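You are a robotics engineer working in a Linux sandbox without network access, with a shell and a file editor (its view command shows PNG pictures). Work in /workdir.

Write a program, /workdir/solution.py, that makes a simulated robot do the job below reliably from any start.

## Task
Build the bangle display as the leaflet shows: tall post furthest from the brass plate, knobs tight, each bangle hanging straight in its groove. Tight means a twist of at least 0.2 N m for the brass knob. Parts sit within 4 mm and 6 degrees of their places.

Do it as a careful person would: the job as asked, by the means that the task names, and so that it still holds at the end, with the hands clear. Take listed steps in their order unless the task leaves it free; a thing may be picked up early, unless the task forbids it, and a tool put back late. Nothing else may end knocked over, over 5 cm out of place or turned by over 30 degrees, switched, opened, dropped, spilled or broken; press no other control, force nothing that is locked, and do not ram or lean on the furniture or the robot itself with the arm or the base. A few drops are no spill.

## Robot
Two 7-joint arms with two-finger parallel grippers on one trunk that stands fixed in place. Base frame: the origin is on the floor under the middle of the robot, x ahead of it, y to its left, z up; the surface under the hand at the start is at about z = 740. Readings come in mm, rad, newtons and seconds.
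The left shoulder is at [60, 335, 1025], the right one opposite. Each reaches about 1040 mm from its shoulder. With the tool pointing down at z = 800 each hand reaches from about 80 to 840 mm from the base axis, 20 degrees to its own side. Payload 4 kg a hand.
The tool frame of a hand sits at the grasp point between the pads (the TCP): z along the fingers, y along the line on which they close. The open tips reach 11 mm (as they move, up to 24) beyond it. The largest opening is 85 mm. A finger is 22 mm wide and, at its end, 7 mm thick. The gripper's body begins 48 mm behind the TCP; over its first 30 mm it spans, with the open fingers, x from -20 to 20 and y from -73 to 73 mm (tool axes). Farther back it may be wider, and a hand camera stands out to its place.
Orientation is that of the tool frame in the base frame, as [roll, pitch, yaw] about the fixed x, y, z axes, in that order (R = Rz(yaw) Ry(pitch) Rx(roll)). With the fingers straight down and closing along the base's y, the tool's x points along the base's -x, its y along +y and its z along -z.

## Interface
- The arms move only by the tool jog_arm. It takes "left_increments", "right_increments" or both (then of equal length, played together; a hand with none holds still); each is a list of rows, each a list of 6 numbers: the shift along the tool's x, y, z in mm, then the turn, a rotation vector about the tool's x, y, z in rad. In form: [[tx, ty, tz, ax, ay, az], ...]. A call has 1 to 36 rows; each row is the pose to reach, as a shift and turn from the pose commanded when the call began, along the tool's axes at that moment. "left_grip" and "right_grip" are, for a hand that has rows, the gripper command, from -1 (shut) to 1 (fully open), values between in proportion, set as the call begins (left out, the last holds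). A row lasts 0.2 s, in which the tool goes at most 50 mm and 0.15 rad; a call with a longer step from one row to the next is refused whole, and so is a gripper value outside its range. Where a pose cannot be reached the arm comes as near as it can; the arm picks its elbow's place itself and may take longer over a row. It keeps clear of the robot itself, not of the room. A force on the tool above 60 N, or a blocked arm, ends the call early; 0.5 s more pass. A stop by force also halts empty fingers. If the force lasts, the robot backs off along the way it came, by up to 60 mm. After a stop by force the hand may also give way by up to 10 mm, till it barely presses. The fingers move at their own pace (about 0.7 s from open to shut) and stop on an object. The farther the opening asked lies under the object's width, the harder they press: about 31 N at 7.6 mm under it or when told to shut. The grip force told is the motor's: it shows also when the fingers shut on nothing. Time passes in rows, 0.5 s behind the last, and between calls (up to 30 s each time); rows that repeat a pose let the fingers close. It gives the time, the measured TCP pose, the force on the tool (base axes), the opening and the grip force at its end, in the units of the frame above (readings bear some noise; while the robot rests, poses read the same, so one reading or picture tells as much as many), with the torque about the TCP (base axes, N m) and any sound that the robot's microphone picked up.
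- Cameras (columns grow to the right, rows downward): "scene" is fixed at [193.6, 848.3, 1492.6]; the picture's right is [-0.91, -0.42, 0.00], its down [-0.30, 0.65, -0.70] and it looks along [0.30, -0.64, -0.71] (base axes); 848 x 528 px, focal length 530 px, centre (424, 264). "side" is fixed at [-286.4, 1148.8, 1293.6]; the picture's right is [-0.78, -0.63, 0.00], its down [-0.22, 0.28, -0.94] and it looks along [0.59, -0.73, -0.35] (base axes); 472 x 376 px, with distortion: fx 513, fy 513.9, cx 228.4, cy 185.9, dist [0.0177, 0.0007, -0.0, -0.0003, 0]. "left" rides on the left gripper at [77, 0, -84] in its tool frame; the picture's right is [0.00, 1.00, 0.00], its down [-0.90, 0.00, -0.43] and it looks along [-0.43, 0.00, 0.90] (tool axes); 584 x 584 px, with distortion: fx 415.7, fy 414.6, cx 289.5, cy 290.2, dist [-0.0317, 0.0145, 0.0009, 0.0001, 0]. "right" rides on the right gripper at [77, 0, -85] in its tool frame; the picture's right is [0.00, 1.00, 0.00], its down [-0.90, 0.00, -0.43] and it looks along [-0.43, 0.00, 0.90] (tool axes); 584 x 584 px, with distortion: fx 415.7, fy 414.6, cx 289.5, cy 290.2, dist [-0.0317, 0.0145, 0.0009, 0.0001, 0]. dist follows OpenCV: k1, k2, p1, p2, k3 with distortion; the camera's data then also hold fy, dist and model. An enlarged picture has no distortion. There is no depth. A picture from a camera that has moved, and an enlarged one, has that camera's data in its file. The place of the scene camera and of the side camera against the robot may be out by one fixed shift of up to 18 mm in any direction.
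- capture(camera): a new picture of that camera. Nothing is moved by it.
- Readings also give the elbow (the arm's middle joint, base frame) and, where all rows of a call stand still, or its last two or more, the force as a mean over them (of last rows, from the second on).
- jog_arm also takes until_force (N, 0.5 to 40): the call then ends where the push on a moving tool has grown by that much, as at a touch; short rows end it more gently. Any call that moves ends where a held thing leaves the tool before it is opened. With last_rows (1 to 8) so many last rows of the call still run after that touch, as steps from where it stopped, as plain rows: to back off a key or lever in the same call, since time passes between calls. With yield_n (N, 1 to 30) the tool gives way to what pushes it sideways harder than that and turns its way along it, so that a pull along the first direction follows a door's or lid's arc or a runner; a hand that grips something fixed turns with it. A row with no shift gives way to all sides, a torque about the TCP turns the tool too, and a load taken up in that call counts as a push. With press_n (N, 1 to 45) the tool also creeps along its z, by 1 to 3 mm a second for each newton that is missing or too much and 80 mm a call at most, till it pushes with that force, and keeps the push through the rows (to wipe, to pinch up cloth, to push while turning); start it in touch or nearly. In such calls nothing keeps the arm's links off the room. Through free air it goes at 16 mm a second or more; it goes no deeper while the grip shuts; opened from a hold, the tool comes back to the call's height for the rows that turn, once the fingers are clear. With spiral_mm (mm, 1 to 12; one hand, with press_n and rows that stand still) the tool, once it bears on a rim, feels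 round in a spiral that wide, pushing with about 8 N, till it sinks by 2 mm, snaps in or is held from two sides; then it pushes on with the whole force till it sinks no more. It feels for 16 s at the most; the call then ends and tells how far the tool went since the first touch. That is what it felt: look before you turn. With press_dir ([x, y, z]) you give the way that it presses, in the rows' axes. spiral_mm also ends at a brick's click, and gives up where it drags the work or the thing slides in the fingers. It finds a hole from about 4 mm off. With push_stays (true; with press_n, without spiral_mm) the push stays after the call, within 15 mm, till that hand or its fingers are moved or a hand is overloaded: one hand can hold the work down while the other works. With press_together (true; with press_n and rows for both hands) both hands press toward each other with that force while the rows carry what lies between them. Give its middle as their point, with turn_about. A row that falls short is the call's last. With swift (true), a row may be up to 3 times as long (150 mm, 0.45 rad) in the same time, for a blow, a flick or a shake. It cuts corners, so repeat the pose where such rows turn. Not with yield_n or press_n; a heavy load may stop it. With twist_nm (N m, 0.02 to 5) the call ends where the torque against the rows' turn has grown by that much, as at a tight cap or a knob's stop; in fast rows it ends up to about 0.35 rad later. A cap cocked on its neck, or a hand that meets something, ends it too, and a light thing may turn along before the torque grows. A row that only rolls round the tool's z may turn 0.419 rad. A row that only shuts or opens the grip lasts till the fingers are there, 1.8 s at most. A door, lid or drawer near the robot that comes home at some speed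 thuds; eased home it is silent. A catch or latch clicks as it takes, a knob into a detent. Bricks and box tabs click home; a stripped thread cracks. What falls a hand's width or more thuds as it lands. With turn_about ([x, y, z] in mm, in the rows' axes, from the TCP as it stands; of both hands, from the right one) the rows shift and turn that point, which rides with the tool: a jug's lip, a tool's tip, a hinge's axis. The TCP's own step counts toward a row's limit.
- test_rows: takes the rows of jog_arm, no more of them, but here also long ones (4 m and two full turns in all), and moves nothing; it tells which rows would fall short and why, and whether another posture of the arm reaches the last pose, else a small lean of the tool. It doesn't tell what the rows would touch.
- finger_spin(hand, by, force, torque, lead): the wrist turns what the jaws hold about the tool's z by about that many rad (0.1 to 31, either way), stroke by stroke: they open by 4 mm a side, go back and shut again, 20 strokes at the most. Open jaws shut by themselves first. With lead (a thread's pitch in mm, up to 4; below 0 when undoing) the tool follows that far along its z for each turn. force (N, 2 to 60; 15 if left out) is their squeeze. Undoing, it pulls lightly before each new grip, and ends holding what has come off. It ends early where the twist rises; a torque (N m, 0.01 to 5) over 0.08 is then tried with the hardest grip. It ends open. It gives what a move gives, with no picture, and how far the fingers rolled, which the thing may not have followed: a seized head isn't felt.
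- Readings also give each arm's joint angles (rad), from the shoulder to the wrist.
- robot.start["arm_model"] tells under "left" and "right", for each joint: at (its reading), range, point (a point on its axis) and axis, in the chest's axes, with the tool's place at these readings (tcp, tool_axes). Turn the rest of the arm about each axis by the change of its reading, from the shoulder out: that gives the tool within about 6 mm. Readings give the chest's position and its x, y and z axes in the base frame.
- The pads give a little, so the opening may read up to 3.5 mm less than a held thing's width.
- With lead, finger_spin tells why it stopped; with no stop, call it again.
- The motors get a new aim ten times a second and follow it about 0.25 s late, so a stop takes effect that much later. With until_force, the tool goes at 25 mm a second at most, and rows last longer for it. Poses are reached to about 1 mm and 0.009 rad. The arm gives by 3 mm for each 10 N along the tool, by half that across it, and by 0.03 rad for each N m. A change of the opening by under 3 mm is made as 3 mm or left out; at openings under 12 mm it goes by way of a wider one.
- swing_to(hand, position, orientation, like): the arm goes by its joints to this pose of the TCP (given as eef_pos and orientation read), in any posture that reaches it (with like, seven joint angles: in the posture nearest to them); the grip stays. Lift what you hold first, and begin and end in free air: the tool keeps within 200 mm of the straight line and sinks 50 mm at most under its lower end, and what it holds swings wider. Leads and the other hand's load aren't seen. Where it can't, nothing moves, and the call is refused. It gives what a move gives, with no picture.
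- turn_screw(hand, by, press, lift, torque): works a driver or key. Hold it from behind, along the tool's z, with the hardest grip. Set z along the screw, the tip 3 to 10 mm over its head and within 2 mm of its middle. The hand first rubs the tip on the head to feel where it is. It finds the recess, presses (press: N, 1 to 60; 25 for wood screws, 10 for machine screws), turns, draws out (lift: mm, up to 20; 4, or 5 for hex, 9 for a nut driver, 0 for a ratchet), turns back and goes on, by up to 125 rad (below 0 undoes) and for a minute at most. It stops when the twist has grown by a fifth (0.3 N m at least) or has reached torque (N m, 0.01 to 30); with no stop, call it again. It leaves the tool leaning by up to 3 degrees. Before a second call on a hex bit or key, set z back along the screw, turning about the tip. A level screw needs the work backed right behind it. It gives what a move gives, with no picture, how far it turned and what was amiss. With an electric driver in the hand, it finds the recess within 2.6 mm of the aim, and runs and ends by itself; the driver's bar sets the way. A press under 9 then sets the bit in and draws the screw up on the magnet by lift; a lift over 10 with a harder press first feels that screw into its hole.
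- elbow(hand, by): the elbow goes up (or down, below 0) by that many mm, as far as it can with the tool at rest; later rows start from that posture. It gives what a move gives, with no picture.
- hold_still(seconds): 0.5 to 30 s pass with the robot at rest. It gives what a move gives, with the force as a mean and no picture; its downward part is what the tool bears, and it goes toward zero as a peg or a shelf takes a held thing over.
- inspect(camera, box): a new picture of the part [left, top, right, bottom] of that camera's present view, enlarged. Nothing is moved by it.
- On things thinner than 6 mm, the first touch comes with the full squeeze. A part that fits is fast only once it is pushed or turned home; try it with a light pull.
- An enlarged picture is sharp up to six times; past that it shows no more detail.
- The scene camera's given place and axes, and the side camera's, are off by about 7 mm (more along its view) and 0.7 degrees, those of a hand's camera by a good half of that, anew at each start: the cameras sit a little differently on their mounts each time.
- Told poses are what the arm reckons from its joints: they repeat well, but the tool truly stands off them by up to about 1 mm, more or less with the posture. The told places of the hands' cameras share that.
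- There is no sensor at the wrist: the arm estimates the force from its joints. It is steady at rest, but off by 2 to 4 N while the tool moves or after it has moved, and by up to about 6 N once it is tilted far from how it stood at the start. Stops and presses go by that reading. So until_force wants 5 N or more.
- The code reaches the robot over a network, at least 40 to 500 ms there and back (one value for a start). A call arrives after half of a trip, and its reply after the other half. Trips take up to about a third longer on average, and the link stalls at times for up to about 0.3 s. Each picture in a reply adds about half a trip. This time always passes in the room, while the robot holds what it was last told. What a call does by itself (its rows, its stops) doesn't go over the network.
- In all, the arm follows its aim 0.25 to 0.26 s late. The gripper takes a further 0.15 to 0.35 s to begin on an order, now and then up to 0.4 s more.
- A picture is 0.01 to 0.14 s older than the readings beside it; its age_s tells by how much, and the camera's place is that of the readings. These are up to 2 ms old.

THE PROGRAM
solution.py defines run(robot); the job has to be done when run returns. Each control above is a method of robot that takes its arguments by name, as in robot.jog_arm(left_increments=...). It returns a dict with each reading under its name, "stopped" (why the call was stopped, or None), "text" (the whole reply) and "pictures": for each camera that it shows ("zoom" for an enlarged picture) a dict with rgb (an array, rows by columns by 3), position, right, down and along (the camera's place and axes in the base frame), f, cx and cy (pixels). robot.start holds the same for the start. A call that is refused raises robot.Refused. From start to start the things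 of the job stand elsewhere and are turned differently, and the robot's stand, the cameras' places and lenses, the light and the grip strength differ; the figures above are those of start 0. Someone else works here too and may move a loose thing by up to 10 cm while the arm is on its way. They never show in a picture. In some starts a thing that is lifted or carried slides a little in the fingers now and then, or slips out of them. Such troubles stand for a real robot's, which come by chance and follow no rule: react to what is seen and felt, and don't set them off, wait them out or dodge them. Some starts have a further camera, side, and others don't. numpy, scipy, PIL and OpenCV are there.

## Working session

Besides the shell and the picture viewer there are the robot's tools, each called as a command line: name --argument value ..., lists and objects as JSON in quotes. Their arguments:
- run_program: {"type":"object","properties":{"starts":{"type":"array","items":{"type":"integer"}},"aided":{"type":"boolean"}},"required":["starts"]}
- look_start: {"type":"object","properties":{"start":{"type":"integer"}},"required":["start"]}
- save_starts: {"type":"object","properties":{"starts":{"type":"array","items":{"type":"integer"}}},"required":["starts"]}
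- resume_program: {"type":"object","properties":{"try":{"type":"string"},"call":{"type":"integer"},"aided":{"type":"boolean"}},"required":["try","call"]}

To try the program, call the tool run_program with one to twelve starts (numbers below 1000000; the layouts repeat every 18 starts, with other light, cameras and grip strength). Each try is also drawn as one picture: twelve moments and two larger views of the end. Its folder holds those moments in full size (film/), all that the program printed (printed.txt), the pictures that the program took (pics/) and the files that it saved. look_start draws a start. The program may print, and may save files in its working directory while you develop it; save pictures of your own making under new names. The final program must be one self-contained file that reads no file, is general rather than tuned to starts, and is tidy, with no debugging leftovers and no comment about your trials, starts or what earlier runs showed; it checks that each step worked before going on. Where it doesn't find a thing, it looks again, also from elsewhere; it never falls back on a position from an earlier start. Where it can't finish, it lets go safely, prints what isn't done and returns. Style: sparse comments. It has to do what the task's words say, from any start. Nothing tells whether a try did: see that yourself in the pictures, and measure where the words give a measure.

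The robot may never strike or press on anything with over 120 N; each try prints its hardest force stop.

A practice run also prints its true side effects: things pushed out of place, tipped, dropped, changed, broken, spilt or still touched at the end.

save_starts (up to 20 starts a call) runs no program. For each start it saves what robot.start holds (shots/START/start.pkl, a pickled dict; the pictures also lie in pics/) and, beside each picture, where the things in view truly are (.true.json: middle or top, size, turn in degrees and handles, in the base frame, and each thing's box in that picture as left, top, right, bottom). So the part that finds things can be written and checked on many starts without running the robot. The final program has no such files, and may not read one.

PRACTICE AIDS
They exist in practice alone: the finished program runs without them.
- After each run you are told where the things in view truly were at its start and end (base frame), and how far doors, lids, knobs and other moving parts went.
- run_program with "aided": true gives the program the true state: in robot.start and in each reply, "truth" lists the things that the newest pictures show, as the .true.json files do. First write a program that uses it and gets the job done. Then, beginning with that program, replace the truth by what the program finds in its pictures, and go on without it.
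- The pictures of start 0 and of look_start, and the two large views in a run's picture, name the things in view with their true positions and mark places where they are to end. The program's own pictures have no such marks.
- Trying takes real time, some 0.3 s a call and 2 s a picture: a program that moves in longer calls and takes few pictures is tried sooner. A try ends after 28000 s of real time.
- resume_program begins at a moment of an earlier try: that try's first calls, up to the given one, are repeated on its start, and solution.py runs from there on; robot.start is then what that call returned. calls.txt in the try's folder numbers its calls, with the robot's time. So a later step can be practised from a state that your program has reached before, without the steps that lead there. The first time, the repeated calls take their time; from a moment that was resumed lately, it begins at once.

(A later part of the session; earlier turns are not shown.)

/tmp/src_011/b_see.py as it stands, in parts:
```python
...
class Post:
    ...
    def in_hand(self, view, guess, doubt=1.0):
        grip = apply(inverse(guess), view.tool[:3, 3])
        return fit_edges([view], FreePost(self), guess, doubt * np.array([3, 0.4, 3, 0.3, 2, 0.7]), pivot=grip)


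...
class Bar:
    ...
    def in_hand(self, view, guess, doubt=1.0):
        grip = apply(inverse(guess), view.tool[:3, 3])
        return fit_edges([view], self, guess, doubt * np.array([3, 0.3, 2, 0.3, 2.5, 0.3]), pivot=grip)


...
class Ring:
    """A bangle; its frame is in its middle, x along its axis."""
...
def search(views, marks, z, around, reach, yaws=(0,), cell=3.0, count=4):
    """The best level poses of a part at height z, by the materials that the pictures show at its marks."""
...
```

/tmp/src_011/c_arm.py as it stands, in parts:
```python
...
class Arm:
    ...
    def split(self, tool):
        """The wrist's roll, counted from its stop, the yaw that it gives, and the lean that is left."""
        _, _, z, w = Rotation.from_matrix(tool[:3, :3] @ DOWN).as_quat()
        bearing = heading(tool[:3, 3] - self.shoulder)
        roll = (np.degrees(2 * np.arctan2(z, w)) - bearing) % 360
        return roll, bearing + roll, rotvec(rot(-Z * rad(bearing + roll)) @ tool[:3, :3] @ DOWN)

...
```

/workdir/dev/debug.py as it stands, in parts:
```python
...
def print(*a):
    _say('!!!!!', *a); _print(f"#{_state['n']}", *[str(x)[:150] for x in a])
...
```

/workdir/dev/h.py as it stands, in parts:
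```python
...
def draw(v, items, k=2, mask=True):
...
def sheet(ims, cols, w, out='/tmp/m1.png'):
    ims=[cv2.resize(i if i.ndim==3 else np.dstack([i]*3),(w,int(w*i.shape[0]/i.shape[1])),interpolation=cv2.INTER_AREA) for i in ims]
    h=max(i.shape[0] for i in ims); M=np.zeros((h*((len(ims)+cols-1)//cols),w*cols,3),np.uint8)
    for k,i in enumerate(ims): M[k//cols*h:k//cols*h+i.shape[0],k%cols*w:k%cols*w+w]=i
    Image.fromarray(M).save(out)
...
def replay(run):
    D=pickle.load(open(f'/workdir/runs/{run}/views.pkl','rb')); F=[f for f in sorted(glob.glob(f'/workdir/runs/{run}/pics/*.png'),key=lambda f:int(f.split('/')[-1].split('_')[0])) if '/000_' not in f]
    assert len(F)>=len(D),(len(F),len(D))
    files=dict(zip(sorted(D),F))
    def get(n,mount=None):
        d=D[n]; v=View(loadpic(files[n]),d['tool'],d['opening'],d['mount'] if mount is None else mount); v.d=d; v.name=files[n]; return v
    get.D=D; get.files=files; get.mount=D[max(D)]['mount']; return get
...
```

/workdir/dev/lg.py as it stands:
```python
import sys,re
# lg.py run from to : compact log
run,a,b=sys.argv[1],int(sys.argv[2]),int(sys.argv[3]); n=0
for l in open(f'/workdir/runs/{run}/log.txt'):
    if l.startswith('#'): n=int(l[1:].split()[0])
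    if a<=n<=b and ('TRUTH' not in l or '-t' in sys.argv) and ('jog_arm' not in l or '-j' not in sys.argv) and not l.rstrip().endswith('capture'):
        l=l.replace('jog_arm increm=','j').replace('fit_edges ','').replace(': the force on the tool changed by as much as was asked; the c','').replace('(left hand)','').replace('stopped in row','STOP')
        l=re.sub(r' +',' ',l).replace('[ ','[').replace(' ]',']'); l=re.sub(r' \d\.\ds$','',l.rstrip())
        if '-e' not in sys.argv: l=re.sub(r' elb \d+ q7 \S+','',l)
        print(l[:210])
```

View /workdir/runs/011_start2/film.png

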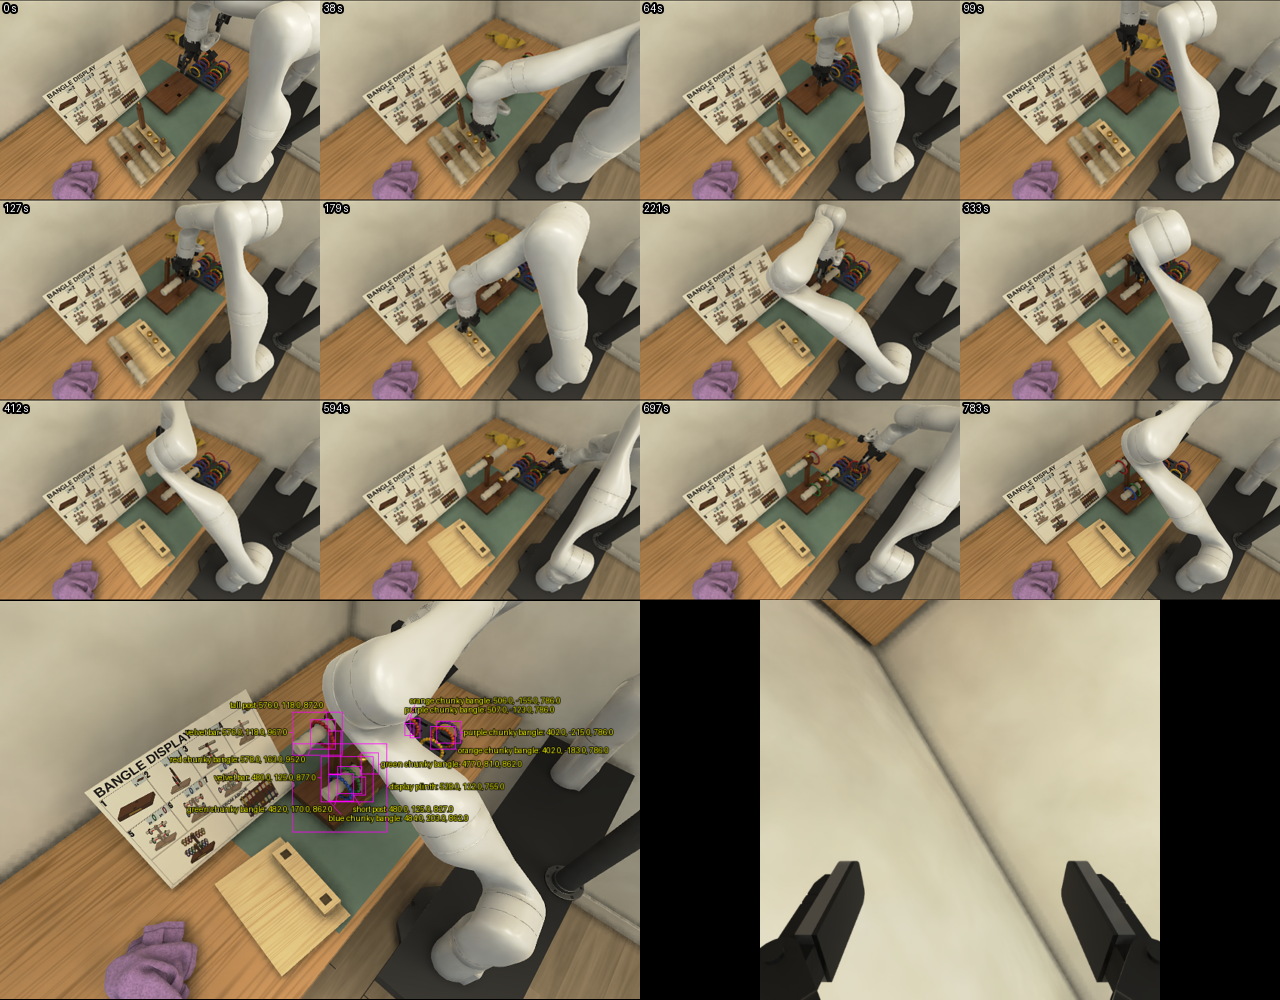

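```bash
cd /workdir; cat > dev/sum.py <<'E'
import sys,re,glob,numpy as np
for f in sorted(glob.glob(f'/workdir/runs/{sys.argv[1]}_start*/log.txt')):
    L=open(f).read().split('\n'); print('##',f.split('/')[-2]); step=''; n=0; out=[]
    for l in L:
        if l.startswith('#'): n=int(l[1:].split()[0])
        if l.startswith('====='): step=l[6:].replace('the ','').replace(' bangle at','')
        if 'HELD' in l:
            v=[float(x) for x in re.findall(r'-?\d+\.\d*',l)]
            nom={'post':(0,0,136 if 'short' in step else 226),'bar':(0,0,12.5),'knob':(0,0,26)}.get(step.split()[-1],(0,0,53))
            d=np.array(v[:3])-nom
            if abs(d).max()>2.2 or abs(np.array(v[3:])).max()>1.5: out.append(f'#{n} {step} HELD {d.round(1)} {v[3:]}')
        m=re.search(r'fit_(edges|ring) (\w+) q (\S+) .* d (\[.*?\])',l)
        if m and 'finding' not in step:
            d=np.array([float(x) for x in re.findall(r'-?\d+\.\d*',m[4])])
            if (float(m[3])<.55 and m[2]!='Ring' or np.linalg.norm(d)>5) and not srch: out.append(f'#{n} {step} {m[2]} q{m[3]} d{d}')
        srch = 'search' in l or (srch and not l.startswith('#')) if 'srch' in dir() else False
        if 'heard' in l or 'spiral' in l or '!!!!' in l: out.append(f'#{n} {step} '+re.sub(r'.*(heard.*|spiral\S*)',r'\1',l)[:90])
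    print('\n'.join('  '+o for o in out))
E
python3 dev/sum.py 011
```

```text
## 011_start10
  #24 short post HELD [ 0.2 -0.7 -2.4] [-0.1, -0.2, -0.2]
  #44 tall post HELD [-1.3 -0.4 -2.4] [0.0, -0.0, 0.3]
  #94 short knob Knob q0.97 d[-4.5  3.   0. ]
  #153 tall knob Knob q1.00 d[-4.7  2.9  0. ]
  #214 green right HELD [-2.1  0.2  2.2] [-0.0, -0.0, 0.1]
  #230 green left HELD [-1.9 -0.1  3.1] [-0.0, -0.0, -0.2]
  #396 yellow left !!!!! The display is built.
## 011_start12
  #26 short post HELD [-0.2 -0.5 -2.4] [-0.2, -0.1, 0.4]
  #47 tall post HELD [ 0.2 -0.1 -2.5] [0.0, 0.2, -0.2]
  #147 tall knob Knob q0.96 d[-5.   1.1  0.1]
  #307 blue left HELD [-1.7  1.1 -4. ] [-0.0, 0.0, 0.1]
  #323 orange right Ring q1.00 d[0.1 1.7 5.4]
  #323 orange right HELD [-2.   0.8 -5.2] [0.0, 0.0, -0.0]
  #331 orange left orange q0.39 d[-3.3  8.3  0. ]
  #331 orange left !!!!! the orange bangle at the left: the orange bangle is not where it was
  #379 purple left purple q0.66 d[ 0.9 -6.1  0. ]
  #379 purple left HELD [-6.3  0.9 -0.4] [0.0, 0.0, 0.1]
  #415 yellow left !!!!! The display is built.
## 011_start15
  #24 short post HELD [-1.7  0.2 -2.6] [-0.1, -0.2, 0.5]
  #40 tall post HELD [-3.6  0.2  1.9] [0.1, -0.3, 0.1]
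  #41 tall post HELD [-3.4  0.5 -0.3] [0.1, -0.2, 0.1]
  #88 short knob Knob q0.97 d[-4.7  2.9  0. ]
  #143 tall knob Knob q0.94 d[-4.5  3.3  0.1]
  #222 green left HELD [-2.9 -0.9  2.5] [-0.0, -0.0, -0.3]
  #372 yellow left Ring q0.88 d[-0.3  2.3  7.1]
  #372 yellow left HELD [-2.2 -1.2 -7.2] [0.0, -0.0, 0.2]
  #379 yellow left !!!!! The display is built.
## 011_start16
  #97 short knob Knob q0.94 d[-4.8  1.7  0.4]
  #393 yellow left !!!!! The display is built.
## 011_start17
  #23 short post HELD [-2.5  0.9 -0.3] [0.1, -1.0, -0.9]
  #40 tall post HELD [-0.7  1.3 -2.4] [0.2, -0.6, -0.8]
  #56 short bar HELD [-0.8  0.7  3.5] [0.2, 0.2, -0.7]
  #216 green right HELD [ 0.8 -0.3 -4.7] [-0.0, -0.0, -0.3]
  #249 red right HELD [ 0.1  0.  -2.6] [-0.0, -0.0, -0.3]
  #269 red left HELD [ 2.3 -0.8 -2.6] [0.0, -0.0, 0.4]
  #299 blue left HELD [ 1.7 -1.1 -2.2] [-0.0, -0.0, 0.3]
  #313 orange right HELD [ 2.3 -0.6 -3.1] [0.0, -0.0, 0.1]
  #313 orange right Bar q0.87 d[0.3 5.4 0.1]
  #327 orange left Ring q0.95 d[-0.2  1.3  5.4]
  #327 orange left HELD [-0.3  0.1 -5.6] [0.0, -0.0, -0.4]
  #342 purple right HELD [ 3.1 -1.2 -3. ] [-0.0, -0.0, 0.0]
  #356 purple left HELD [ 2.   0.2 -2.2] [-0.0, -0.0, -0.1]
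  #371 yellow right HELD [ 2.2  0.1 -2.2] [-0.0, -0.0, -0.5]
  #386 yellow left HELD [ 3.2 -0.8 -2.7] [-0.0, -0.0, 0.0]
  #393 yellow left !!!!! The display is built.
## 011_start2
  #45 tall post HELD [-3.1  0.3 -0.4] [-0.0, -0.3, -0.3]
  #46 tall post HELD [-3.   0.7 -2.2] [0.0, -0.3, -0.4]
  #95 short knob Knob q0.96 d[-4.8  3.2  0. ]
  #153 tall knob Knob q0.98 d[-4.7  3.1  0.1]
  #261 green left HELD [-0.8  0.1  3.1] [0.0, -0.0, -0.2]
  #334 orange right !!!!! the orange bangle at the right: the arm fell short of its goal
  #336 orange right !!!!! the orange bangle at the right: the arm fell short of its goal
  #338 orange right !!!!! the orange bangle at the right: the arm fell short of its goal
  #340 orange right !!!!! the orange bangle at the right: the arm fell short of its goal
  #341 orange right !!!!! Not done: the orange bangle at the right, the orange bangle at the left, the purple 
## 011_start6
  #23 short post FreePost q0.60 d[  0.5   1.7 -12.5]
  #23 short post HELD [-0.8  1.7 12.7] [0.3, -0.6, 0.1]
  #24 short post HELD [-0.4  1.9 11.6] [0.4, -0.1, 0.4]
  #238 green right HELD [-1.1  0.4  2.4] [-0.0, -0.0, -0.1]
  #289 red left HELD [-3.  -0.3 -1.8] [0.0, 0.0, 0.3]
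  #342 orange left orange q0.19 d[1.9 7.8 0. ]
  #342 orange left Ring q0.35 d[-0.1 -5.7 -0. ]
  #342 orange left !!!!! the orange bangle at the left: the orange bangle is not where it was
  #403 yellow right HELD [-1.4  0.3 -3.7] [0.0, 0.0, -0.1]
  #426 yellow left !!!!! The display is built.
## 011_start9
  #29 short post HELD [ 0.6  0.2 -2.4] [0.0, -0.2, 0.3]
  #49 tall post HELD [-0.1  1.2 -2.7] [0.3, -0.2, -0.1]
  #283 blue right blue q0.43 d[ 1.6 -3.8  0. ]
  #288 blue right !!!!! the blue bangle at the right: the fingers missed the blue bangle
  #290 blue right blue q0.45 d[-0.4 -0.6  0. ]
  #295 blue right !!!!! the blue bangle at the right: the fingers missed the blue bangle
  #297 blue right blue q0.45 d[-0.9  0.7 -0. ]
  #304 blue right !!!!! the blue bangle at the right: the fingers missed the blue bangle
  #306 blue right blue q0.45 d[-0.6  2.2  0. ]
  #311 blue right !!!!! the blue bangle at the right: the fingers missed the blue bangle
  #312 blue right !!!!! Not done: the blue bangle at the right, the blue bangle at the left, the orange bang
```

```bash
cd /workdir; for s in 10 12 15 16 17; do echo == $s; grep TRUTH runs/011_start$s/log.txt | grep -v bangle | sed 's/ *TRUTH //' | awk '{printf "%s; ", $0}' | cut -c1-1000; echo; done; python3 dev/lg.py 011_start16 78 150 | cut -c1-150
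```

```text
== 10
display plinth (550.0, 178.0, 755.0) -109.0 0; short post (434.0, 403.0, 828.0) -84.0 0; velvet bar (494.0, 560.0, 764.0) 6.0 0; tall post (584.0, 418.0, 873.0) -84.0 0; velvet bar (502.0, 485.0, 764.0) 6.0 0; short post (514.0, 219.0, 863.0) -109.0 0; short post (514.0, 218.0, 862.0) -109.0 0; short post (505.0, 193.0, 827.0) -109.0 0; tall post (605.0, 188.0, 907.0) -108.0 0; tall post (595.0, 162.0, 872.0) -109.0 0; velvet bar (464.0, 229.0, 933.0) -108.0 0; velvet bar (505.0, 193.0, 877.0) -108.0 0; velvet bar (554.0, 197.0, 1023.0) -109.0 0; velvet bar (596.0, 162.0, 967.0) -109.0 0; velvet bar (505.0, 193.0, 877.0) -110.0 0; velvet bar (595.0, 162.0, 967.0) -109.0 0; velvet bar (505.0, 194.0, 877.0) -110.0 0; 

== 12
display plinth (536.0, 114.0, 755.0) -102.0 0; short post (465.0, 347.0, 828.0) -94.0 0; velvet bar (551.0, 491.0, 764.0) -4.0 0; tall post (615.0, 336.0, 873.0) -94.0 0; velvet bar (505.0, 429.0, 764.0) -10.0 0; short post (496.0, 151.0, 862.0) -101.0 0; short post (489.0, 124.0, 827.0) -102.0 0; tall post (589.0, 132.0, 908.0) -102.0 0; tall post (583.0, 104.0, 872.0) -101.0 0; velvet bar (445.0, 153.0, 932.0) -102.0 0; velvet bar (489.0, 124.0, 877.0) -102.0 0; velvet bar (538.0, 134.0, 1022.0) -101.0 0; velvet bar (583.0, 105.0, 967.0) -101.0 0; short post (489.0, 124.0, 827.0) -103.0 0; velvet bar (489.0, 123.0, 877.0) -104.0 0; velvet bar (583.0, 104.0, 967.0) -100.0 0; tall post (583.0, 104.0, 872.0) -100.0 0; short post (489.0, 123.0, 827.0) -101.0 0; velvet bar (489.0, 123.0, 877.0) -101.0 0; velvet bar (583.0, 104.0, 967.0) -101.0 0; short post (489.0, 124.0, 827.0) -101.0 0; velvet bar (489.0, 123.0, 877.0) -102.0 0; 

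== 15
display plinth (516.0, 181.0, 755.0) -67.0 0; short post (367.0, 403.0, 828.0) -95.0 0; velvet bar (430.0, 558.0, 764.0) 165.0 0; tall post (516.0, 391.0, 873.0) -95.0 0; velvet bar (448.0, 472.0, 764.0) -5.0 0; short post (461.0, 186.0, 862.0) -66.0 0; short post (461.0, 187.0, 862.0) -66.0 0; short post (472.0, 162.0, 827.0) -67.0 0; tall post (549.0, 226.0, 905.0) -67.0 0; tall post (549.0, 226.0, 906.0) -67.0 0; tall post (560.0, 200.0, 872.0) -67.0 0; velvet bar (418.0, 160.0, 933.0) -67.0 0; velvet bar (472.0, 162.0, 877.0) -67.0 0; velvet bar (507.0, 197.0, 1023.0) 114.0 0; velvet bar (560.0, 200.0, 967.0) 114.0 0; velvet bar (560.0, 200.0, 967.0) 113.0 0; velvet bar (560.0, 199.0, 967.0) 113.0 0; 

== 16
display plinth (503.0, 154.0, 755.0) -73.0 0; short post (352.0, 409.0, 828.0) -97.0 0; velvet bar (433.0, 574.0, 764.0) 12.0 0; tall post (501.0, 390.0, 873.0) -97.0 0; velvet bar (436.0, 474.0, 764.0) -7.0 0; short post (449.0, 166.0, 864.0) -73.0 0; short post (458.0, 139.0, 827.0) -73.0 0; tall post (542.0, 195.0, 908.0) -73.0 0; tall post (549.0, 168.0, 872.0) -73.0 0; velvet bar (405.0, 142.0, 933.0) -73.0 0; velvet bar (458.0, 140.0, 877.0) -73.0 0; velvet bar (495.0, 170.0, 1023.0) -72.0 1; short post (458.0, 140.0, 827.0) -73.0 0; velvet bar (549.0, 168.0, 967.0) -72.0 0; velvet bar (550.0, 168.0, 967.0) -72.0 0; velvet bar (458.0, 139.0, 877.0) -73.0 0; tall post (549.0, 168.0, 872.0) -72.0 0; velvet bar (549.0, 167.0, 967.0) -72.0 0; 

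== 17
display plinth (529.0, 98.0, 755.0) -72.0 0; short post (431.0, 335.0, 828.0) -75.0 0; velvet bar (410.0, 508.0, 764.0) -172.0 0; tall post (576.0, 374.0, 873.0) -75.0 0; velvet bar (484.0, 427.0, 764.0) 15.0 0; short post (474.0, 112.0, 863.0) -73.0 0; short post (483.0, 83.0, 827.0) -72.0 0; tall post (565.0, 138.0, 908.0) -73.0 0; tall post (565.0, 137.0, 908.0) -73.0 0; tall post (575.0, 113.0, 872.0) -72.0 0; velvet bar (429.0, 87.0, 930.0) -72.0 1; velvet bar (483.0, 83.0, 877.0) -72.0 0; velvet bar (520.0, 117.0, 1025.0) 108.0 0; velvet bar (574.0, 112.0, 967.0) 108.0 0; tall post (575.0, 112.0, 872.0) -72.0 0; velvet bar (484.0, 83.0, 877.0) -72.0 0; velvet bar (575.0, 113.0, 967.0) 108.0 0; tall post (575.0, 113.0, 872.0) -71.0 0; tall post (575.0, 112.0, 872.0) -71.0 0; velvet bar (575.0, 112.0, 967.0) 108.0 0; 

#78 131.5 j2 -> [435.6 573.6 813.6] yaw 193 lean 0 off [-0.6 0.5 0.4] F [-1.1 1.7 -1.9] o 52.4
#79 134.0 j8 until_=7 -> [435.5 574. 777.7] yaw 193 lean 0 off [-0.7 0.9 0.5] F [-0.4 0.7 -0.6] o 52.4
#80 136.0 j1 grip=-1.0 -> [435.5 574. 777.7] yaw 193 lean 0 off [-0.7 0.9 0.5] F [-0.6 0.6 -0.6] o 40.0
#81 137.8 j5 -> [434.9 573.9 838.2] yaw 193 lean 0 off [-1.3 0.8 1.] F [-1.2 1.1 -2.1] o 40.0
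#82 142.5 j19 -> [495.9 168. 1036.6] yaw 108 lean 1 off [-0.8 -0.7 -0.8] F [-1.5 1. -2.9] o 40.0
 Bar q 0.84 (495.8 168.5 1024.1) yaw 107.9 tilt 0.8 d [-0.3 -0. 0.5] [-0.2 -0.3 -0.2]
 HELD [-0.4 -0. 12.5] [-0.2 -0.3 -0.2]
 Post q 0.74 (550.4 166.5 750.5) yaw -72.3 tilt 0.1 d [0.3 0.2 0.1] [0. -0.3 -0.2]
#84 144.4 j3 -> [549.9 166.5 1034.6] yaw 108 lean 0 off [-0.3 0.3 -0.4] F [-1.9 -0.4 -2.5] o 40.0
#85 145.6 j2 -> [549.5 167. 1018.8] yaw 108 lean 0 off [-0.7 0.8 -0.2] F [-0.8 1.4 -0.1] o 40.0
#86 146.7 j2 -> [550.4 165.6 1018.7] yaw 108 lean 0 off [-0.5 0.3 -0.5] F [-2.6 1.1 -2.1] o 40.0
#87 147.9 j2 -> [550.3 165.7 1018.8] yaw 108 lean 0 off [-0.4 -0.2 -0.7] F [-2.6 1.1 -2.1] o 40.0
#88 149.1 j2 -> [550. 166.5 1019.5] yaw 108 lean 0 off [-0.6 0.2 -0.2] F [-0.5 1.4 -1.6] o 40.0
#89 150.3 j2 -> [550.1 166.5 1019.1] yaw 108 lean 0 off [-0.7 0.5 -0.1] F [-0.5 1.4 -1.6] o 40.0
#90 153.0 j9 until_=6 -> [550.8 166.3 980.8] yaw 108 lean 0 off [0. 0. 0.] F [-1. 1.3 0.2] o 40.0 STOP 9
#91 154.6 j4 press_=8 -> [551.2 166.1 980.7] yaw 108 lean 0 off [0.4 -0.2 -0.1] F [-1.3 1.2 6.5] o 40.0
#92 156.4 j1 grip=0.22 -> [551.1 166.1 980.8] yaw 108 lean 0 off [-0.1 0. 0.1] F [-0.8 0.9 -0.7] o 52.4
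#93 158.5 j7 -> [549.8 166.9 1085.3] yaw 108 lean 0 off [-1. 0.1 -5.4] F [-0.1 0.5 -0.9] o 52.4
#94 159.7 j2 -> [551.5 166.9 1090.7] yaw 108 lean 1 off [0.7 0.1 0.] F [-0.5 1.3 -1.7] o 52.4
 Bar q 0.85 (550.2 166.5 967.9) yaw -72.2 tilt 0.2 d [-0. 0.1 -0.5] [0.1 -0.1 0.1]
===== the short knob
#96 165.0 j20 grip=-0.11 -> [454.5 393.6 855.1] yaw 180 lean 0 off [0.5 -0.5 -0.9] F [-0.7 0.8 -0.8] o 38.4
 Knob q 0.94 (449.2 395.8 770.4) yaw 0.0 tilt 0.0 d [-4.8 1.7 0.4] [-0. -0. 0.]
#98 166.8 j2 -> [449.8 395.1 821.5] yaw 180 lean 0 off [0.6 -0.7 -0.9] F [1.1 0.5 -0.6] o 38.4
#99 167.9 j2 -> [449.5 395.9 821.9] yaw 180 lean 0 off [0.9 -0.6 -1.3] F [1.2 0.7 0.4] o 38.4
#100 169.9 j6 until_=7 -> [449.2 395.7 796.1] yaw 180 lean 0 off [0.6 -0.8 -1.1] F [-0.6 -0.7 -1.3] o 38.4
#101 171.5 j1 grip=-1.0 -> [449.2 395.6 796.3] yaw 180 lean 0 off [0.6 -0.9 -0.9] F [-0.3 -1.1 -1.] o 25.5
#102 172.8 j3 -> [449.3 396. 831.3] yaw 180 lean 0 off [0.7 -0.5 -0.9] F [-0.3 -0.2 -3.4] o 25.5
#103 179.0 j26 -> [469.4 109.2 947.6] yaw 289 lean 0 off [1. -0.5 -0.2] F [-1.4 0. -0.5] o 25.5
 Knob q 1.00 (470.4 108.1 922.6) yaw -71.5 tilt 0.2 d [1.3 0.6 0.9] [-0. 0. 0.]
 HELD [-1.3 0.6 25.] [-0. 0. 0.]
 Bar q 0.86 (459.1 139.2 877.7) yaw -72.9 tilt 0.4 d [-0.9 0.5 -0.1] [-0. -0.2 -0.]
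#105 181.0 j3 -> [464.8 141.7 935.9] yaw 289 lean 0 off [0.5 -0.6 0.2] F [-1.1 -0.4 -2.7] o 25.5
#106 182.2 j2 -> [464.6 142.4 935.8] yaw 289 lean 0 off [0.7 -0.6 0.3] F [-0.1 0.5 -2.8] o 25.5
#107 183.6 j5 until_=5 -> [464.7 142.2 931.4] yaw 289 lean 0 off [0. 0. 0.] F [-1.2 0.8 0.] o 25.5 STOP 3
 Knob q 1.00 (470.6 107.7 921.9) yaw -71.5 tilt 0.1 d [0.4 0. 0.1] [-0. 0.1 0.]
#108 184.8 j2 -> [464.3 142.3 935.7] yaw 289 lean 0 off [-0.4 0.1 0.3] F [0. 0.4 -2.6] o 25.5
#109 186.0 j2 -> [458.4 141.2 936.1] yaw 289 lean 0 off [0.4 0.5 -0.3] F [-0.8 0.4 -3.3] o 25.5
#110 187.1 j2 -> [457.6 140.4 936.8] yaw 289 lean 0 off [-0.1 0.3 0.2] F [-0.5 0.1 -2.8] o 25.5
#111 188.3 j2 -> [457.7 140.5 936.8] yaw 289 lean 0 off [-0.4 0.1 0.6] F [-0.5 0.1 -2.9] o 25.5
#112 190.0 j5 until_=5 -> [457.6 140.2 927.4] yaw 289 lean 0 off [0. 0. 0.] F [-0.4 1.9 -0.6] o 25.5 STOP 5
#113 191.4 j1 grip=-0.11 -> [458.4 140.3 927.3] yaw 289 lean 0 off [0.8 0.1 -0.1] F [-2.1 0.9 -0.2] o 37.5
#114 192.6 j2 -> [459. 139.3 927.5] yaw 289 lean 0 off [0.7 0.2 -0.1] F [-2.1 0.7 -1.8] o 37.5
#115 194.1 j1 grip=-1.0 -> [458.9 139.3 927.5] yaw 289 lean 0 off [0.6 0.2 -0.1] F [-2.2 0.7 -1.5] o 25.5
#116 199.0 j12 -> [459.2 139.9 926.7] yaw 19 lean 0 off [0.9 0.8 0.6] F [-1.8 0.4 0.8] o 25.5
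#117 200.2 j1 grip=-0.11 -> [459.2 139.7 925.4] yaw 19 lean 0 off [0.9 0.6 -0.7] F [-2. 0.3 -1.3] o 37.5
#118 204.4 j12 -> [459.1 139.3 926.3] yaw 289 lean 0 off [0.8 0.2 0.2] F [0. 1.6 -2.] o 37.5
#119 205.8 j1 grip=-1.0 -> [458.9 139.5 926.] yaw 289 lean 0 off [0.6 0.4 -0.1] F [-0.1 0.8 -1.3] o 25.5
#120 210.0 j12 -> [459.2 139.1 925.2] yaw 19 lean 0 off [0.9 0. 0.6] F [-1.9 1.2 1.2] o 25.5
#121 211.4 j1 grip=-0.11 -> [458.8 139. 924.2] yaw 19 lean 0 off [0.5 -0.1 -0.4] F [-0.6 1.9 -1.] o 37.5
#122 215.7 j12 -> [458.6 138.5 924.6] yaw 289 lean 0 off [0.3 -0.6 0.] F [-1. 1.4 -2.1] o 37.5
#123 216.9 j2 -> [459.4 140.7 925.4] yaw 289 lean 0 off [0.5 0.9 -0.5] F [-0.9 0.4 -2.8] o 37.5
#124 218.1 j2 -> [458.8 139. 926.4] yaw 289 lean 0 off [0.2 0.7 -0.1] F [-0.4 0.8 -1.5] o 37.5
#125 219.5 j1 grip=-1.0 -> [459.1 138.5 926.5] yaw 289 lean 0 off [0.5 0.2 0.] F [-0.5 0.5 -1.4] o 25.5
#126 223.8 j12 -> [459.6 138.6 925.6] yaw 19 lean 0 off [1. 0.3 0.6] F [-1.4 0.3 0.2] o 25.5
#127 225.2 j1 grip=-0.11 -> [459.6 138.7 924.5] yaw 19 lean 0 off [1. 0.4 -0.5] F [0.3 1.1 -0.7] o 38.4
#128 229.4 j12 -> [458.4 138.7 925.3] yaw 289 lean 0 off [-0.2 0.4 0.3] F [-0.3 0.1 -1.5] o 38.4
#129 230.8 j1 grip=-1.0 -> [458.4 139. 925.1] yaw 289 lean 0 off [-0.2 0.7 0.1] F [-0.4 -0.2 -0.6] o 25.5
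#130 235.0 j12 -> [459.7 138.9 924.6] yaw 19 lean 0 off [1.1 0.6 1.1] F [-2.5 1.5 1.1] o 25.5
#131 236.4 j1 grip=-0.11 -> [459. 138.7 923.5] yaw 19 lean 0 off [0.4 0.4 0.] F [-1.3 1.1 -0.9] o 38.4
#132 240.8 j12 -> [459. 138.8 923.5] yaw 289 lean 0 off [0.4 0.5 0.] F [-0.5 0. -1.] o 38.4
#133 242.2 j1 grip=-1.0 -> [458.6 138.9 923.7] yaw 289 lean 0 off [-0. 0.6 0.2] F [-0.4 -0.3 0.2] o 25.5
#134 246.5 j12 -> [459.6 139. 922.8] yaw 19 lean 0 off [1. 0.8 0.8] F [-0.9 0.5 1.2] o 25.3
#135 247.9 j1 grip=-0.11 -> [459.5 138.7 921.7] yaw 19 lean 0 off [0.9 0.5 -0.3] F [-0.6 -0.1 -0.1] o 38.4
#136 252.1 j12 -> [459. 138.6 922.3] yaw 289 lean 0 off [0.4 0.4 0.3] F [-0.4 0.5 -0.9] o 38.4
#137 253.8 j1 grip=-1.0 -> [459. 138.4 922.] yaw 289 lean 0 off [0.4 0.2 0.] F [-0.9 0.8 -0.9] o 25.3
#138 258.0 j12 -> [459.9 139. 921.3] yaw 19 lean 0 off [1.3 0.8 0.8] F [-1.1 2.2 0.6] o 25.3
#139 259.4 j1 grip=-0.11 -> [458.8 138.3 920.2] yaw 19 lean 0 off [0.2 0.1 -0.3] F [-0.9 0.6 -0.5] o 38.0
#140 263.6 j12 -> [459.1 137.8 920.4] yaw 289 lean 0 off [0.5 -0.4 -0.1] F [-0.6 1.1 -2.4] o 38.0
#141 264.8 j2 -> [458.7 139.7 923.] yaw 289 lean 0 off [0. 0.1 -0.1] F [0.3 0.1 -1.6] o 38.0
#142 266.2 j1 grip=-1.0 -> [458.6 139.7 923.] yaw 289 lean 0 off [-0.1 0.1 -0.1] F [-0.1 0.2 -1.3] o 25.3
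#143 270.4 j12 -> [459.2 139.8 921.9] yaw 19 lean 0 off [0.5 0.2 0.3] F [-1.7 0. 1.4] o 24.4
#144 271.8 j1 grip=-0.11 -> [459.1 140.3 921.7] yaw 19 lean 0 off [0.4 0.7 0.1] F [-1.1 0.3 -0.8] o 38.4
#145 276.8 j21 -> [459. 139.8 922.] yaw 168 lean 0 off [0. 0.5 -0.1] F [-1.1 1.6 -1.9] o 38.4
#146 278.6 j5 -> [459.4 139.8 922.] yaw 194 lean 0 off [0.4 0.6 -0.2] F [-1.2 -0.9 -1.3] o 38.4
#147 307.3 finger_spin by=9.0 force=20 torque=0.35 lead=1.0 -> [459.5 140.1 921.5] yaw 92 lean 0 off [0. 0. 0.] F [1.2 0.1 -0.4] o 37.5 the twist at t
#148 311.3 j16 -> [459.3 139.4 922.6] yaw 194 lean 0 off [0.3 0.2 0.4] F [0. 0.7 -0.6] o 37.3
#149 324.1 finger_spin by=9.0 force=20 torque=0.35 lead=1.0 -> [459.5 139.5 922.6] yaw 176 lean 0 off [0. 0. 0.] F [-0.5 0.6 -0.1] o 38.0 the twist at
#150 325.8 j5 -> [458.9 139.7 982.7] yaw 176 lean 0 off [-0.4 0.3 0.1] F [-1.2 -0.4 -2.2] o 38.0
```

```bash
cd /workdir; grep -h calibrate runs/011_start*/log.txt; python3 dev/lg.py 011_start17 1 22 -j | cut -c1-150 | head -24;  python3 dev/lg.py 011_start17 205 330 -j | grep -v "Ring q\|search" | cut -c1-120 | tail -48
```

```text
    calibrate [-2.1 -0.2  2.8  0.2  0.4 -0.6] q 0.85 (550.7 177.9 769.4) yaw 71.3 tilt 0.0 0.5s
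    calibrate [ 2.5 -0.5 -4.4 -0.1  0.2 -0. ] q 0.85 (537.1 113.6 770.0) yaw 78.6 tilt 0.0 0.4s
    calibrate [-2.3  0.2 -4.4  0.  -0.2 -0.2] q 0.95 (515.7 181.0 769.6) yaw 113.3 tilt 0.0 0.4s
    calibrate [-1.5 -0.1  4.9  0.1  0.4 -0.1] q 0.93 (504.4 152.3 771.6) yaw 107.4 tilt 0.0 0.5s
    calibrate [-3.  -2.7  4.  -0.2 -0.1  0.6] q 0.92 (528.0 98.3 774.6) yaw 107.1 tilt 0.0 0.5s
    calibrate [ 0.5  4.6 -2.6  0.3  0.1 -0.3] q 0.86 (527.0 121.4 770.0) yaw 85.9 tilt 0.0 0.4s
    calibrate [ 0.6 -3.2  5.  -0.7  0.2 -0.1] q 0.81 (618.6 161.3 770.1) yaw 74.4 tilt 0.0 1.2s
    calibrate [-3.6  0.4  0.1 -0.4  0.5 -0.3] q 0.84 (488.0 208.3 770.1) yaw 75.7 tilt 0.0 0.4s
#1 3.5 swing_to positi=[266.92349288569295, -328.78842990803196, 1475.228073923165] like=[0.0, -0.6, 0.0, 1.2, 0.0, 1.5, -2.712] orient=[-2.5227052514
===== finding the parts
 search wood 1.06@530,105 0.76@525,80 0.72@525,130 0.64@555,105
 Plinth q 0.98 (527.8 102.5 777.5) yaw 107.7 tilt 0.1 d [-1.7 2.8 7.5] [0.1 0. -0.3]
 calibrate [-3. -2.7 4. -0.2 -0.1 0.6] q 0.92 (528.0 98.3 774.6) yaw 107.1 tilt 0.0
 plate_shows 0.00
 plate_shows 0.00
 plate_shows 0.00
 plate_shows 0.00
 plate_shows 0.49
 plate_shows 0.43
 plate_shows 0.00
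 plate_shows 0.00
 search wood 1.17@578,371 0.75@242,80
 Post q 0.70 (576.7 374.5 750.9) yaw 10.1 tilt 0.1 d [-1.3 3.2 0.9] [0.1 0.1 10.1]
 Post q 0.70 (576.4 374.2 751.1) yaw 11.6 tilt 0.1 d [0.1 3.2 1.1] [0.1 0.1 -18.4]
 Post q 0.62 (577.1 375.1 750.5) yaw 97.1 tilt 0.1 d [2.9 2.7 0.5] [0.1 -0.1 37.1]
 Post q 0.39 (239.5 77.7 750.1) yaw -1.7 tilt 0.1 d [-2.4 -2.6 0.1] [0.1 0.1 -1.7]
 Post q 0.37 (243.3 83.6 750.0) yaw 30.0 tilt 0.2 d [2.8 2.1 -0.] [0. 0.2 -0.]
 Post q 0.40 (243.6 85.2 749.8) yaw 56.8 tilt 0.1 d [5. 1. -0.2] [0. 0.1 -3.2]
 search wood 1.07@434,335 0.70@230,107
 Post q 0.66 (432.7 336.2 751.6) yaw 15.8 tilt 0.0 d [-1.2 0.8 1.6] [-0. -0. 15.8]
 Post q 0.67 (432.7 336.2 751.6) yaw 18.3 tilt 0.0 d [-0.7 1.4 1.6] [-0. 0. -11.7]
 Post q 0.51 (432.3 336.1 751.5) yaw 24.9 tilt 0.0 d [-0.2 1.8 1.5] [-0. -0. -35.1]
 fit_ring orange q 0.40 (444.4 -201.0 786.0) yaw 115.5 tilt 0.3 d [1.5 1.3 0.] [-0. 0.3 1.5]
 fit_ring orange q 0.84 (392.9 -212.2 786.0) yaw 87.5 tilt 1.1 d [0.4 17.4 0.] [0. 1.1 -8.5]
 fit_ring orange q 0.94 (495.0 -189.8 786.0) yaw 85.9 tilt 0.6 d [1. -19. 0.] [0. -0.6 7.9]
 fit_ring yellow q 0.90 (501.3 -89.7 786.0) yaw 86.8 tilt 1.7 d [-1.8 1.9 0.] [0. 1.7 -3.2]
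 fit_ring orange q 0.91 (493.8 -188.6 786.0) yaw 87.5 tilt 0.2 d [-0.6 -1.8 0.] [0. 0.2 -2.5]
 fit_ring orange q 0.67 (409.4 -211.5 786.0) yaw 88.7 tilt 0.9 d [1.6 10.5 0.] [0. 0.9 -7.3]
 fit_ring blue q 0.90 (499.1 -123.9 786.0) yaw 87.3 tilt 1.9 d [1.1 -2.1 0.] [0. 1.9 -2.7]
 fit_ring blue q 0.89 (396.7 -88.3 786.0) yaw 87.1 tilt 0.7 d [0.7 1.3 0.] [0. -0.7 -2.9]
 fit_ring purple q 0.87 (495.7 -159.3 786.0) yaw 88.1 tilt 2.2 d [-1.3 -1.7 0.] [0. -2.2 -1.9]
 fit_ring purple q 0.93 (387.4 -245.4 786.0) yaw 86.5 tilt 1.9 d [-0.4 -1.4 0.] [0. 1.9 -3.5]
 fit_ring purple q 0.83 (490.0 -159.7 786.0) yaw 89.4 tilt 1.0 d [-2.3 -16.9 0.] [-0. -1. -12.6]
 fit_ring purple q 0.92 (386.7 -245.0 786.0) yaw 85.1 tilt 1.6 d [3.8 -21.5 0.] [0. 1.6 13.1]
 fit_ring orange q 0.81 (496.3 -191.6 786.0) yaw 86.3 tilt 1.3 d [-0.6 0.7 0.] [0. -1.3 -3.7]
 fit_ring orange q 0.84 (389.8 -214.0 786.0) yaw 87.1 tilt 1.5 d [1. 2.2 0.] [0. 1.5 -2.9]
 fit_ring orange q 0.80 (495.2 -191.6 786.0) yaw 86.1 tilt 1.1 d [1.7 -22.2 0.] [-0. -1.1 2.1]
 fit_ring orange q 0.41 (436.3 -203.0 786.0) yaw 114.4 tilt 0.6 d [0.3 0.6 0.] [0. -0.6 0.4]
 fit_ring orange q 0.83 (389.3 -214.0 786.0) yaw 86.5 tilt 1.4 d [1.9 -18.3 0.] [-0. 1.4 8.5]
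 fit_ring yellow q 0.94 (393.6 -154.4 786.0) yaw 88.5 tilt 1.7 d [0.8 -1.5 0.] [-0. -1.7 4.5]
 fit_ring yellow q 0.81 (501.9 -91.8 786.0) yaw 87.4 tilt 1.3 d [-2.8 1.1 0.] [0. 1.3 -2.6]
 fit_ring red q 0.96 (395.2 -121.1 786.0) yaw 87.0 tilt 0.9 d [0.9 -0.1 0.] [-0. -0.9 3.]
 fit_ring red q 0.94 (395.5 -121.5 786.0) yaw 86.5 tilt 2.3 d [-0.4 -0.3 0.] [0. -1.4 -0.5]
 fit_ring red q 0.86 (530.0 265.4 1031.3) yaw -73.0 tilt 45.4 d [-0.4 1. -0.] [-0. -0. 0.4]
 HELD [2.3 -0.8 50.4] [0. -0. 0.4]
 Bar q 0.96 (571.4 112.3 970.9) yaw -73.2 tilt 0.3 d [0.3 -4.2 0.1] [-0. 0.2 0.1]
 fit_ring red q 0.89 (558.4 154.8 956.1) yaw -75.1 tilt 0.4 d [0.5 -0.2 0.3] [-0. 0.4 -1.9]
===== the blue bangle at the right
 fit_ring blue q 0.91 (498.5 -123.4 786.0) yaw 86.7 tilt 1.9 d [0.5 0.6 0.] [-0. 0. -0.6]
 fit_ring blue q 0.77 (528.8 -67.5 942.4) yaw -73.2 tilt 25.3 d [0.1 2. 0.] [-0. 0. -0.1]
 HELD [1.4 0.4 54.4] [-0. -0. -0.1]
 Bar q 0.90 (485.4 83.8 881.2) yaw -73.1 tilt 0.2 d [0.4 4.7 0.1] [-0. -0.2 -0.]
 fit_ring blue q 0.84 (506.8 8.5 865.3) yaw -74.5 tilt 0.4 d [0.2 -1.5 -1.1] [-0. -0.2 -1.4]
===== the blue bangle at the left
 fit_ring blue q 0.94 (396.9 -89.2 786.0) yaw 86.7 tilt 2.0 d [-0.9 -0.2 0.] [-0. -1.3 -0.4]
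 fit_ring blue q 0.82 (439.5 236.1 941.3) yaw -73.0 tilt 25.1 d [-0.9 1.4 0.] [0. -0. 0.3]
 HELD [1.7 -1.1 50.8] [-0. -0. 0.3]
 Bar q 1.00 (481.6 82.9 881.3) yaw -72.9 tilt 0.1 d [-0.3 -3.9 0.2] [-0. 0.2 0.1]
 fit_ring blue q 0.84 (459.2 157.3 865.8) yaw -74.1 tilt 0.1 d [0.4 0.4 -0.7] [-0. 0. -1.2]
===== the orange bangle at the right
 fit_ring orange q 0.90 (496.5 -190.0 786.0) yaw 86.5 tilt 2.5 d [1.6 -0. 0.] [0. -1.3 0.2]
 fit_ring orange q 0.75 (616.3 -38.9 1031.7) yaw -73.3 tilt 25.1 d [-0.1 -0.3 0.] [-0. 0. 0.1]
 HELD [2.3 -0.6 49.9] [0. -0. 0.1]
 Bar q 0.87 (576.6 113.6 971.0) yaw -73.1 tilt 0.4 d [0.3 5.4 0.1] [-0. -0.1 0.]
 fit_ring orange q 0.74 (597.8 37.9 955.2) yaw -74.0 tilt 0.3 d [0.5 -1.7 -1.3] [-0. 0.1 -0.8]
===== the orange bangle at the left
 fit_ring orange q 0.84 (391.6 -213.7 786.0) yaw 86.6 tilt 1.7 d [0.4 -1.9 -0.] [0. 0.2 -0.5]
 fit_ring orange q 0.78 (528.3 264.0 1030.4) yaw -73.8 tilt 20.3 d [0.3 -2.2 -0.] [0. -0. -0.4]
 HELD [-0.3 0.1 47.4] [0. -0. -0.4]
 Bar q 1.00 (573.2 112.4 971.3) yaw -73.1 tilt 0.3 d [0.1 -3.5 0.3] [-0. 0.4 0.1]
```

```bash
cd /workdir/dev; cat > t13.py <<'E'
from h import *
ims=[]
for run,n,c in (('011_start15',372,'yellow'),('011_start12',323,'orange'),('011_start17',327,'orange'),('011_start12',379,'purple'),('011_start17',216,'green'),('011_start17',313,'orange')):
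    g=replay(run); v=g(n); R=Ring(c); f=R.in_hand(v,v.tool@v.d['held'])
    im=draw(v,[(R,f.pose)],mask=False); ims.append(im)
sheet(ims,3,520)
E
python3 t13.py
```

```text
(no output)
```

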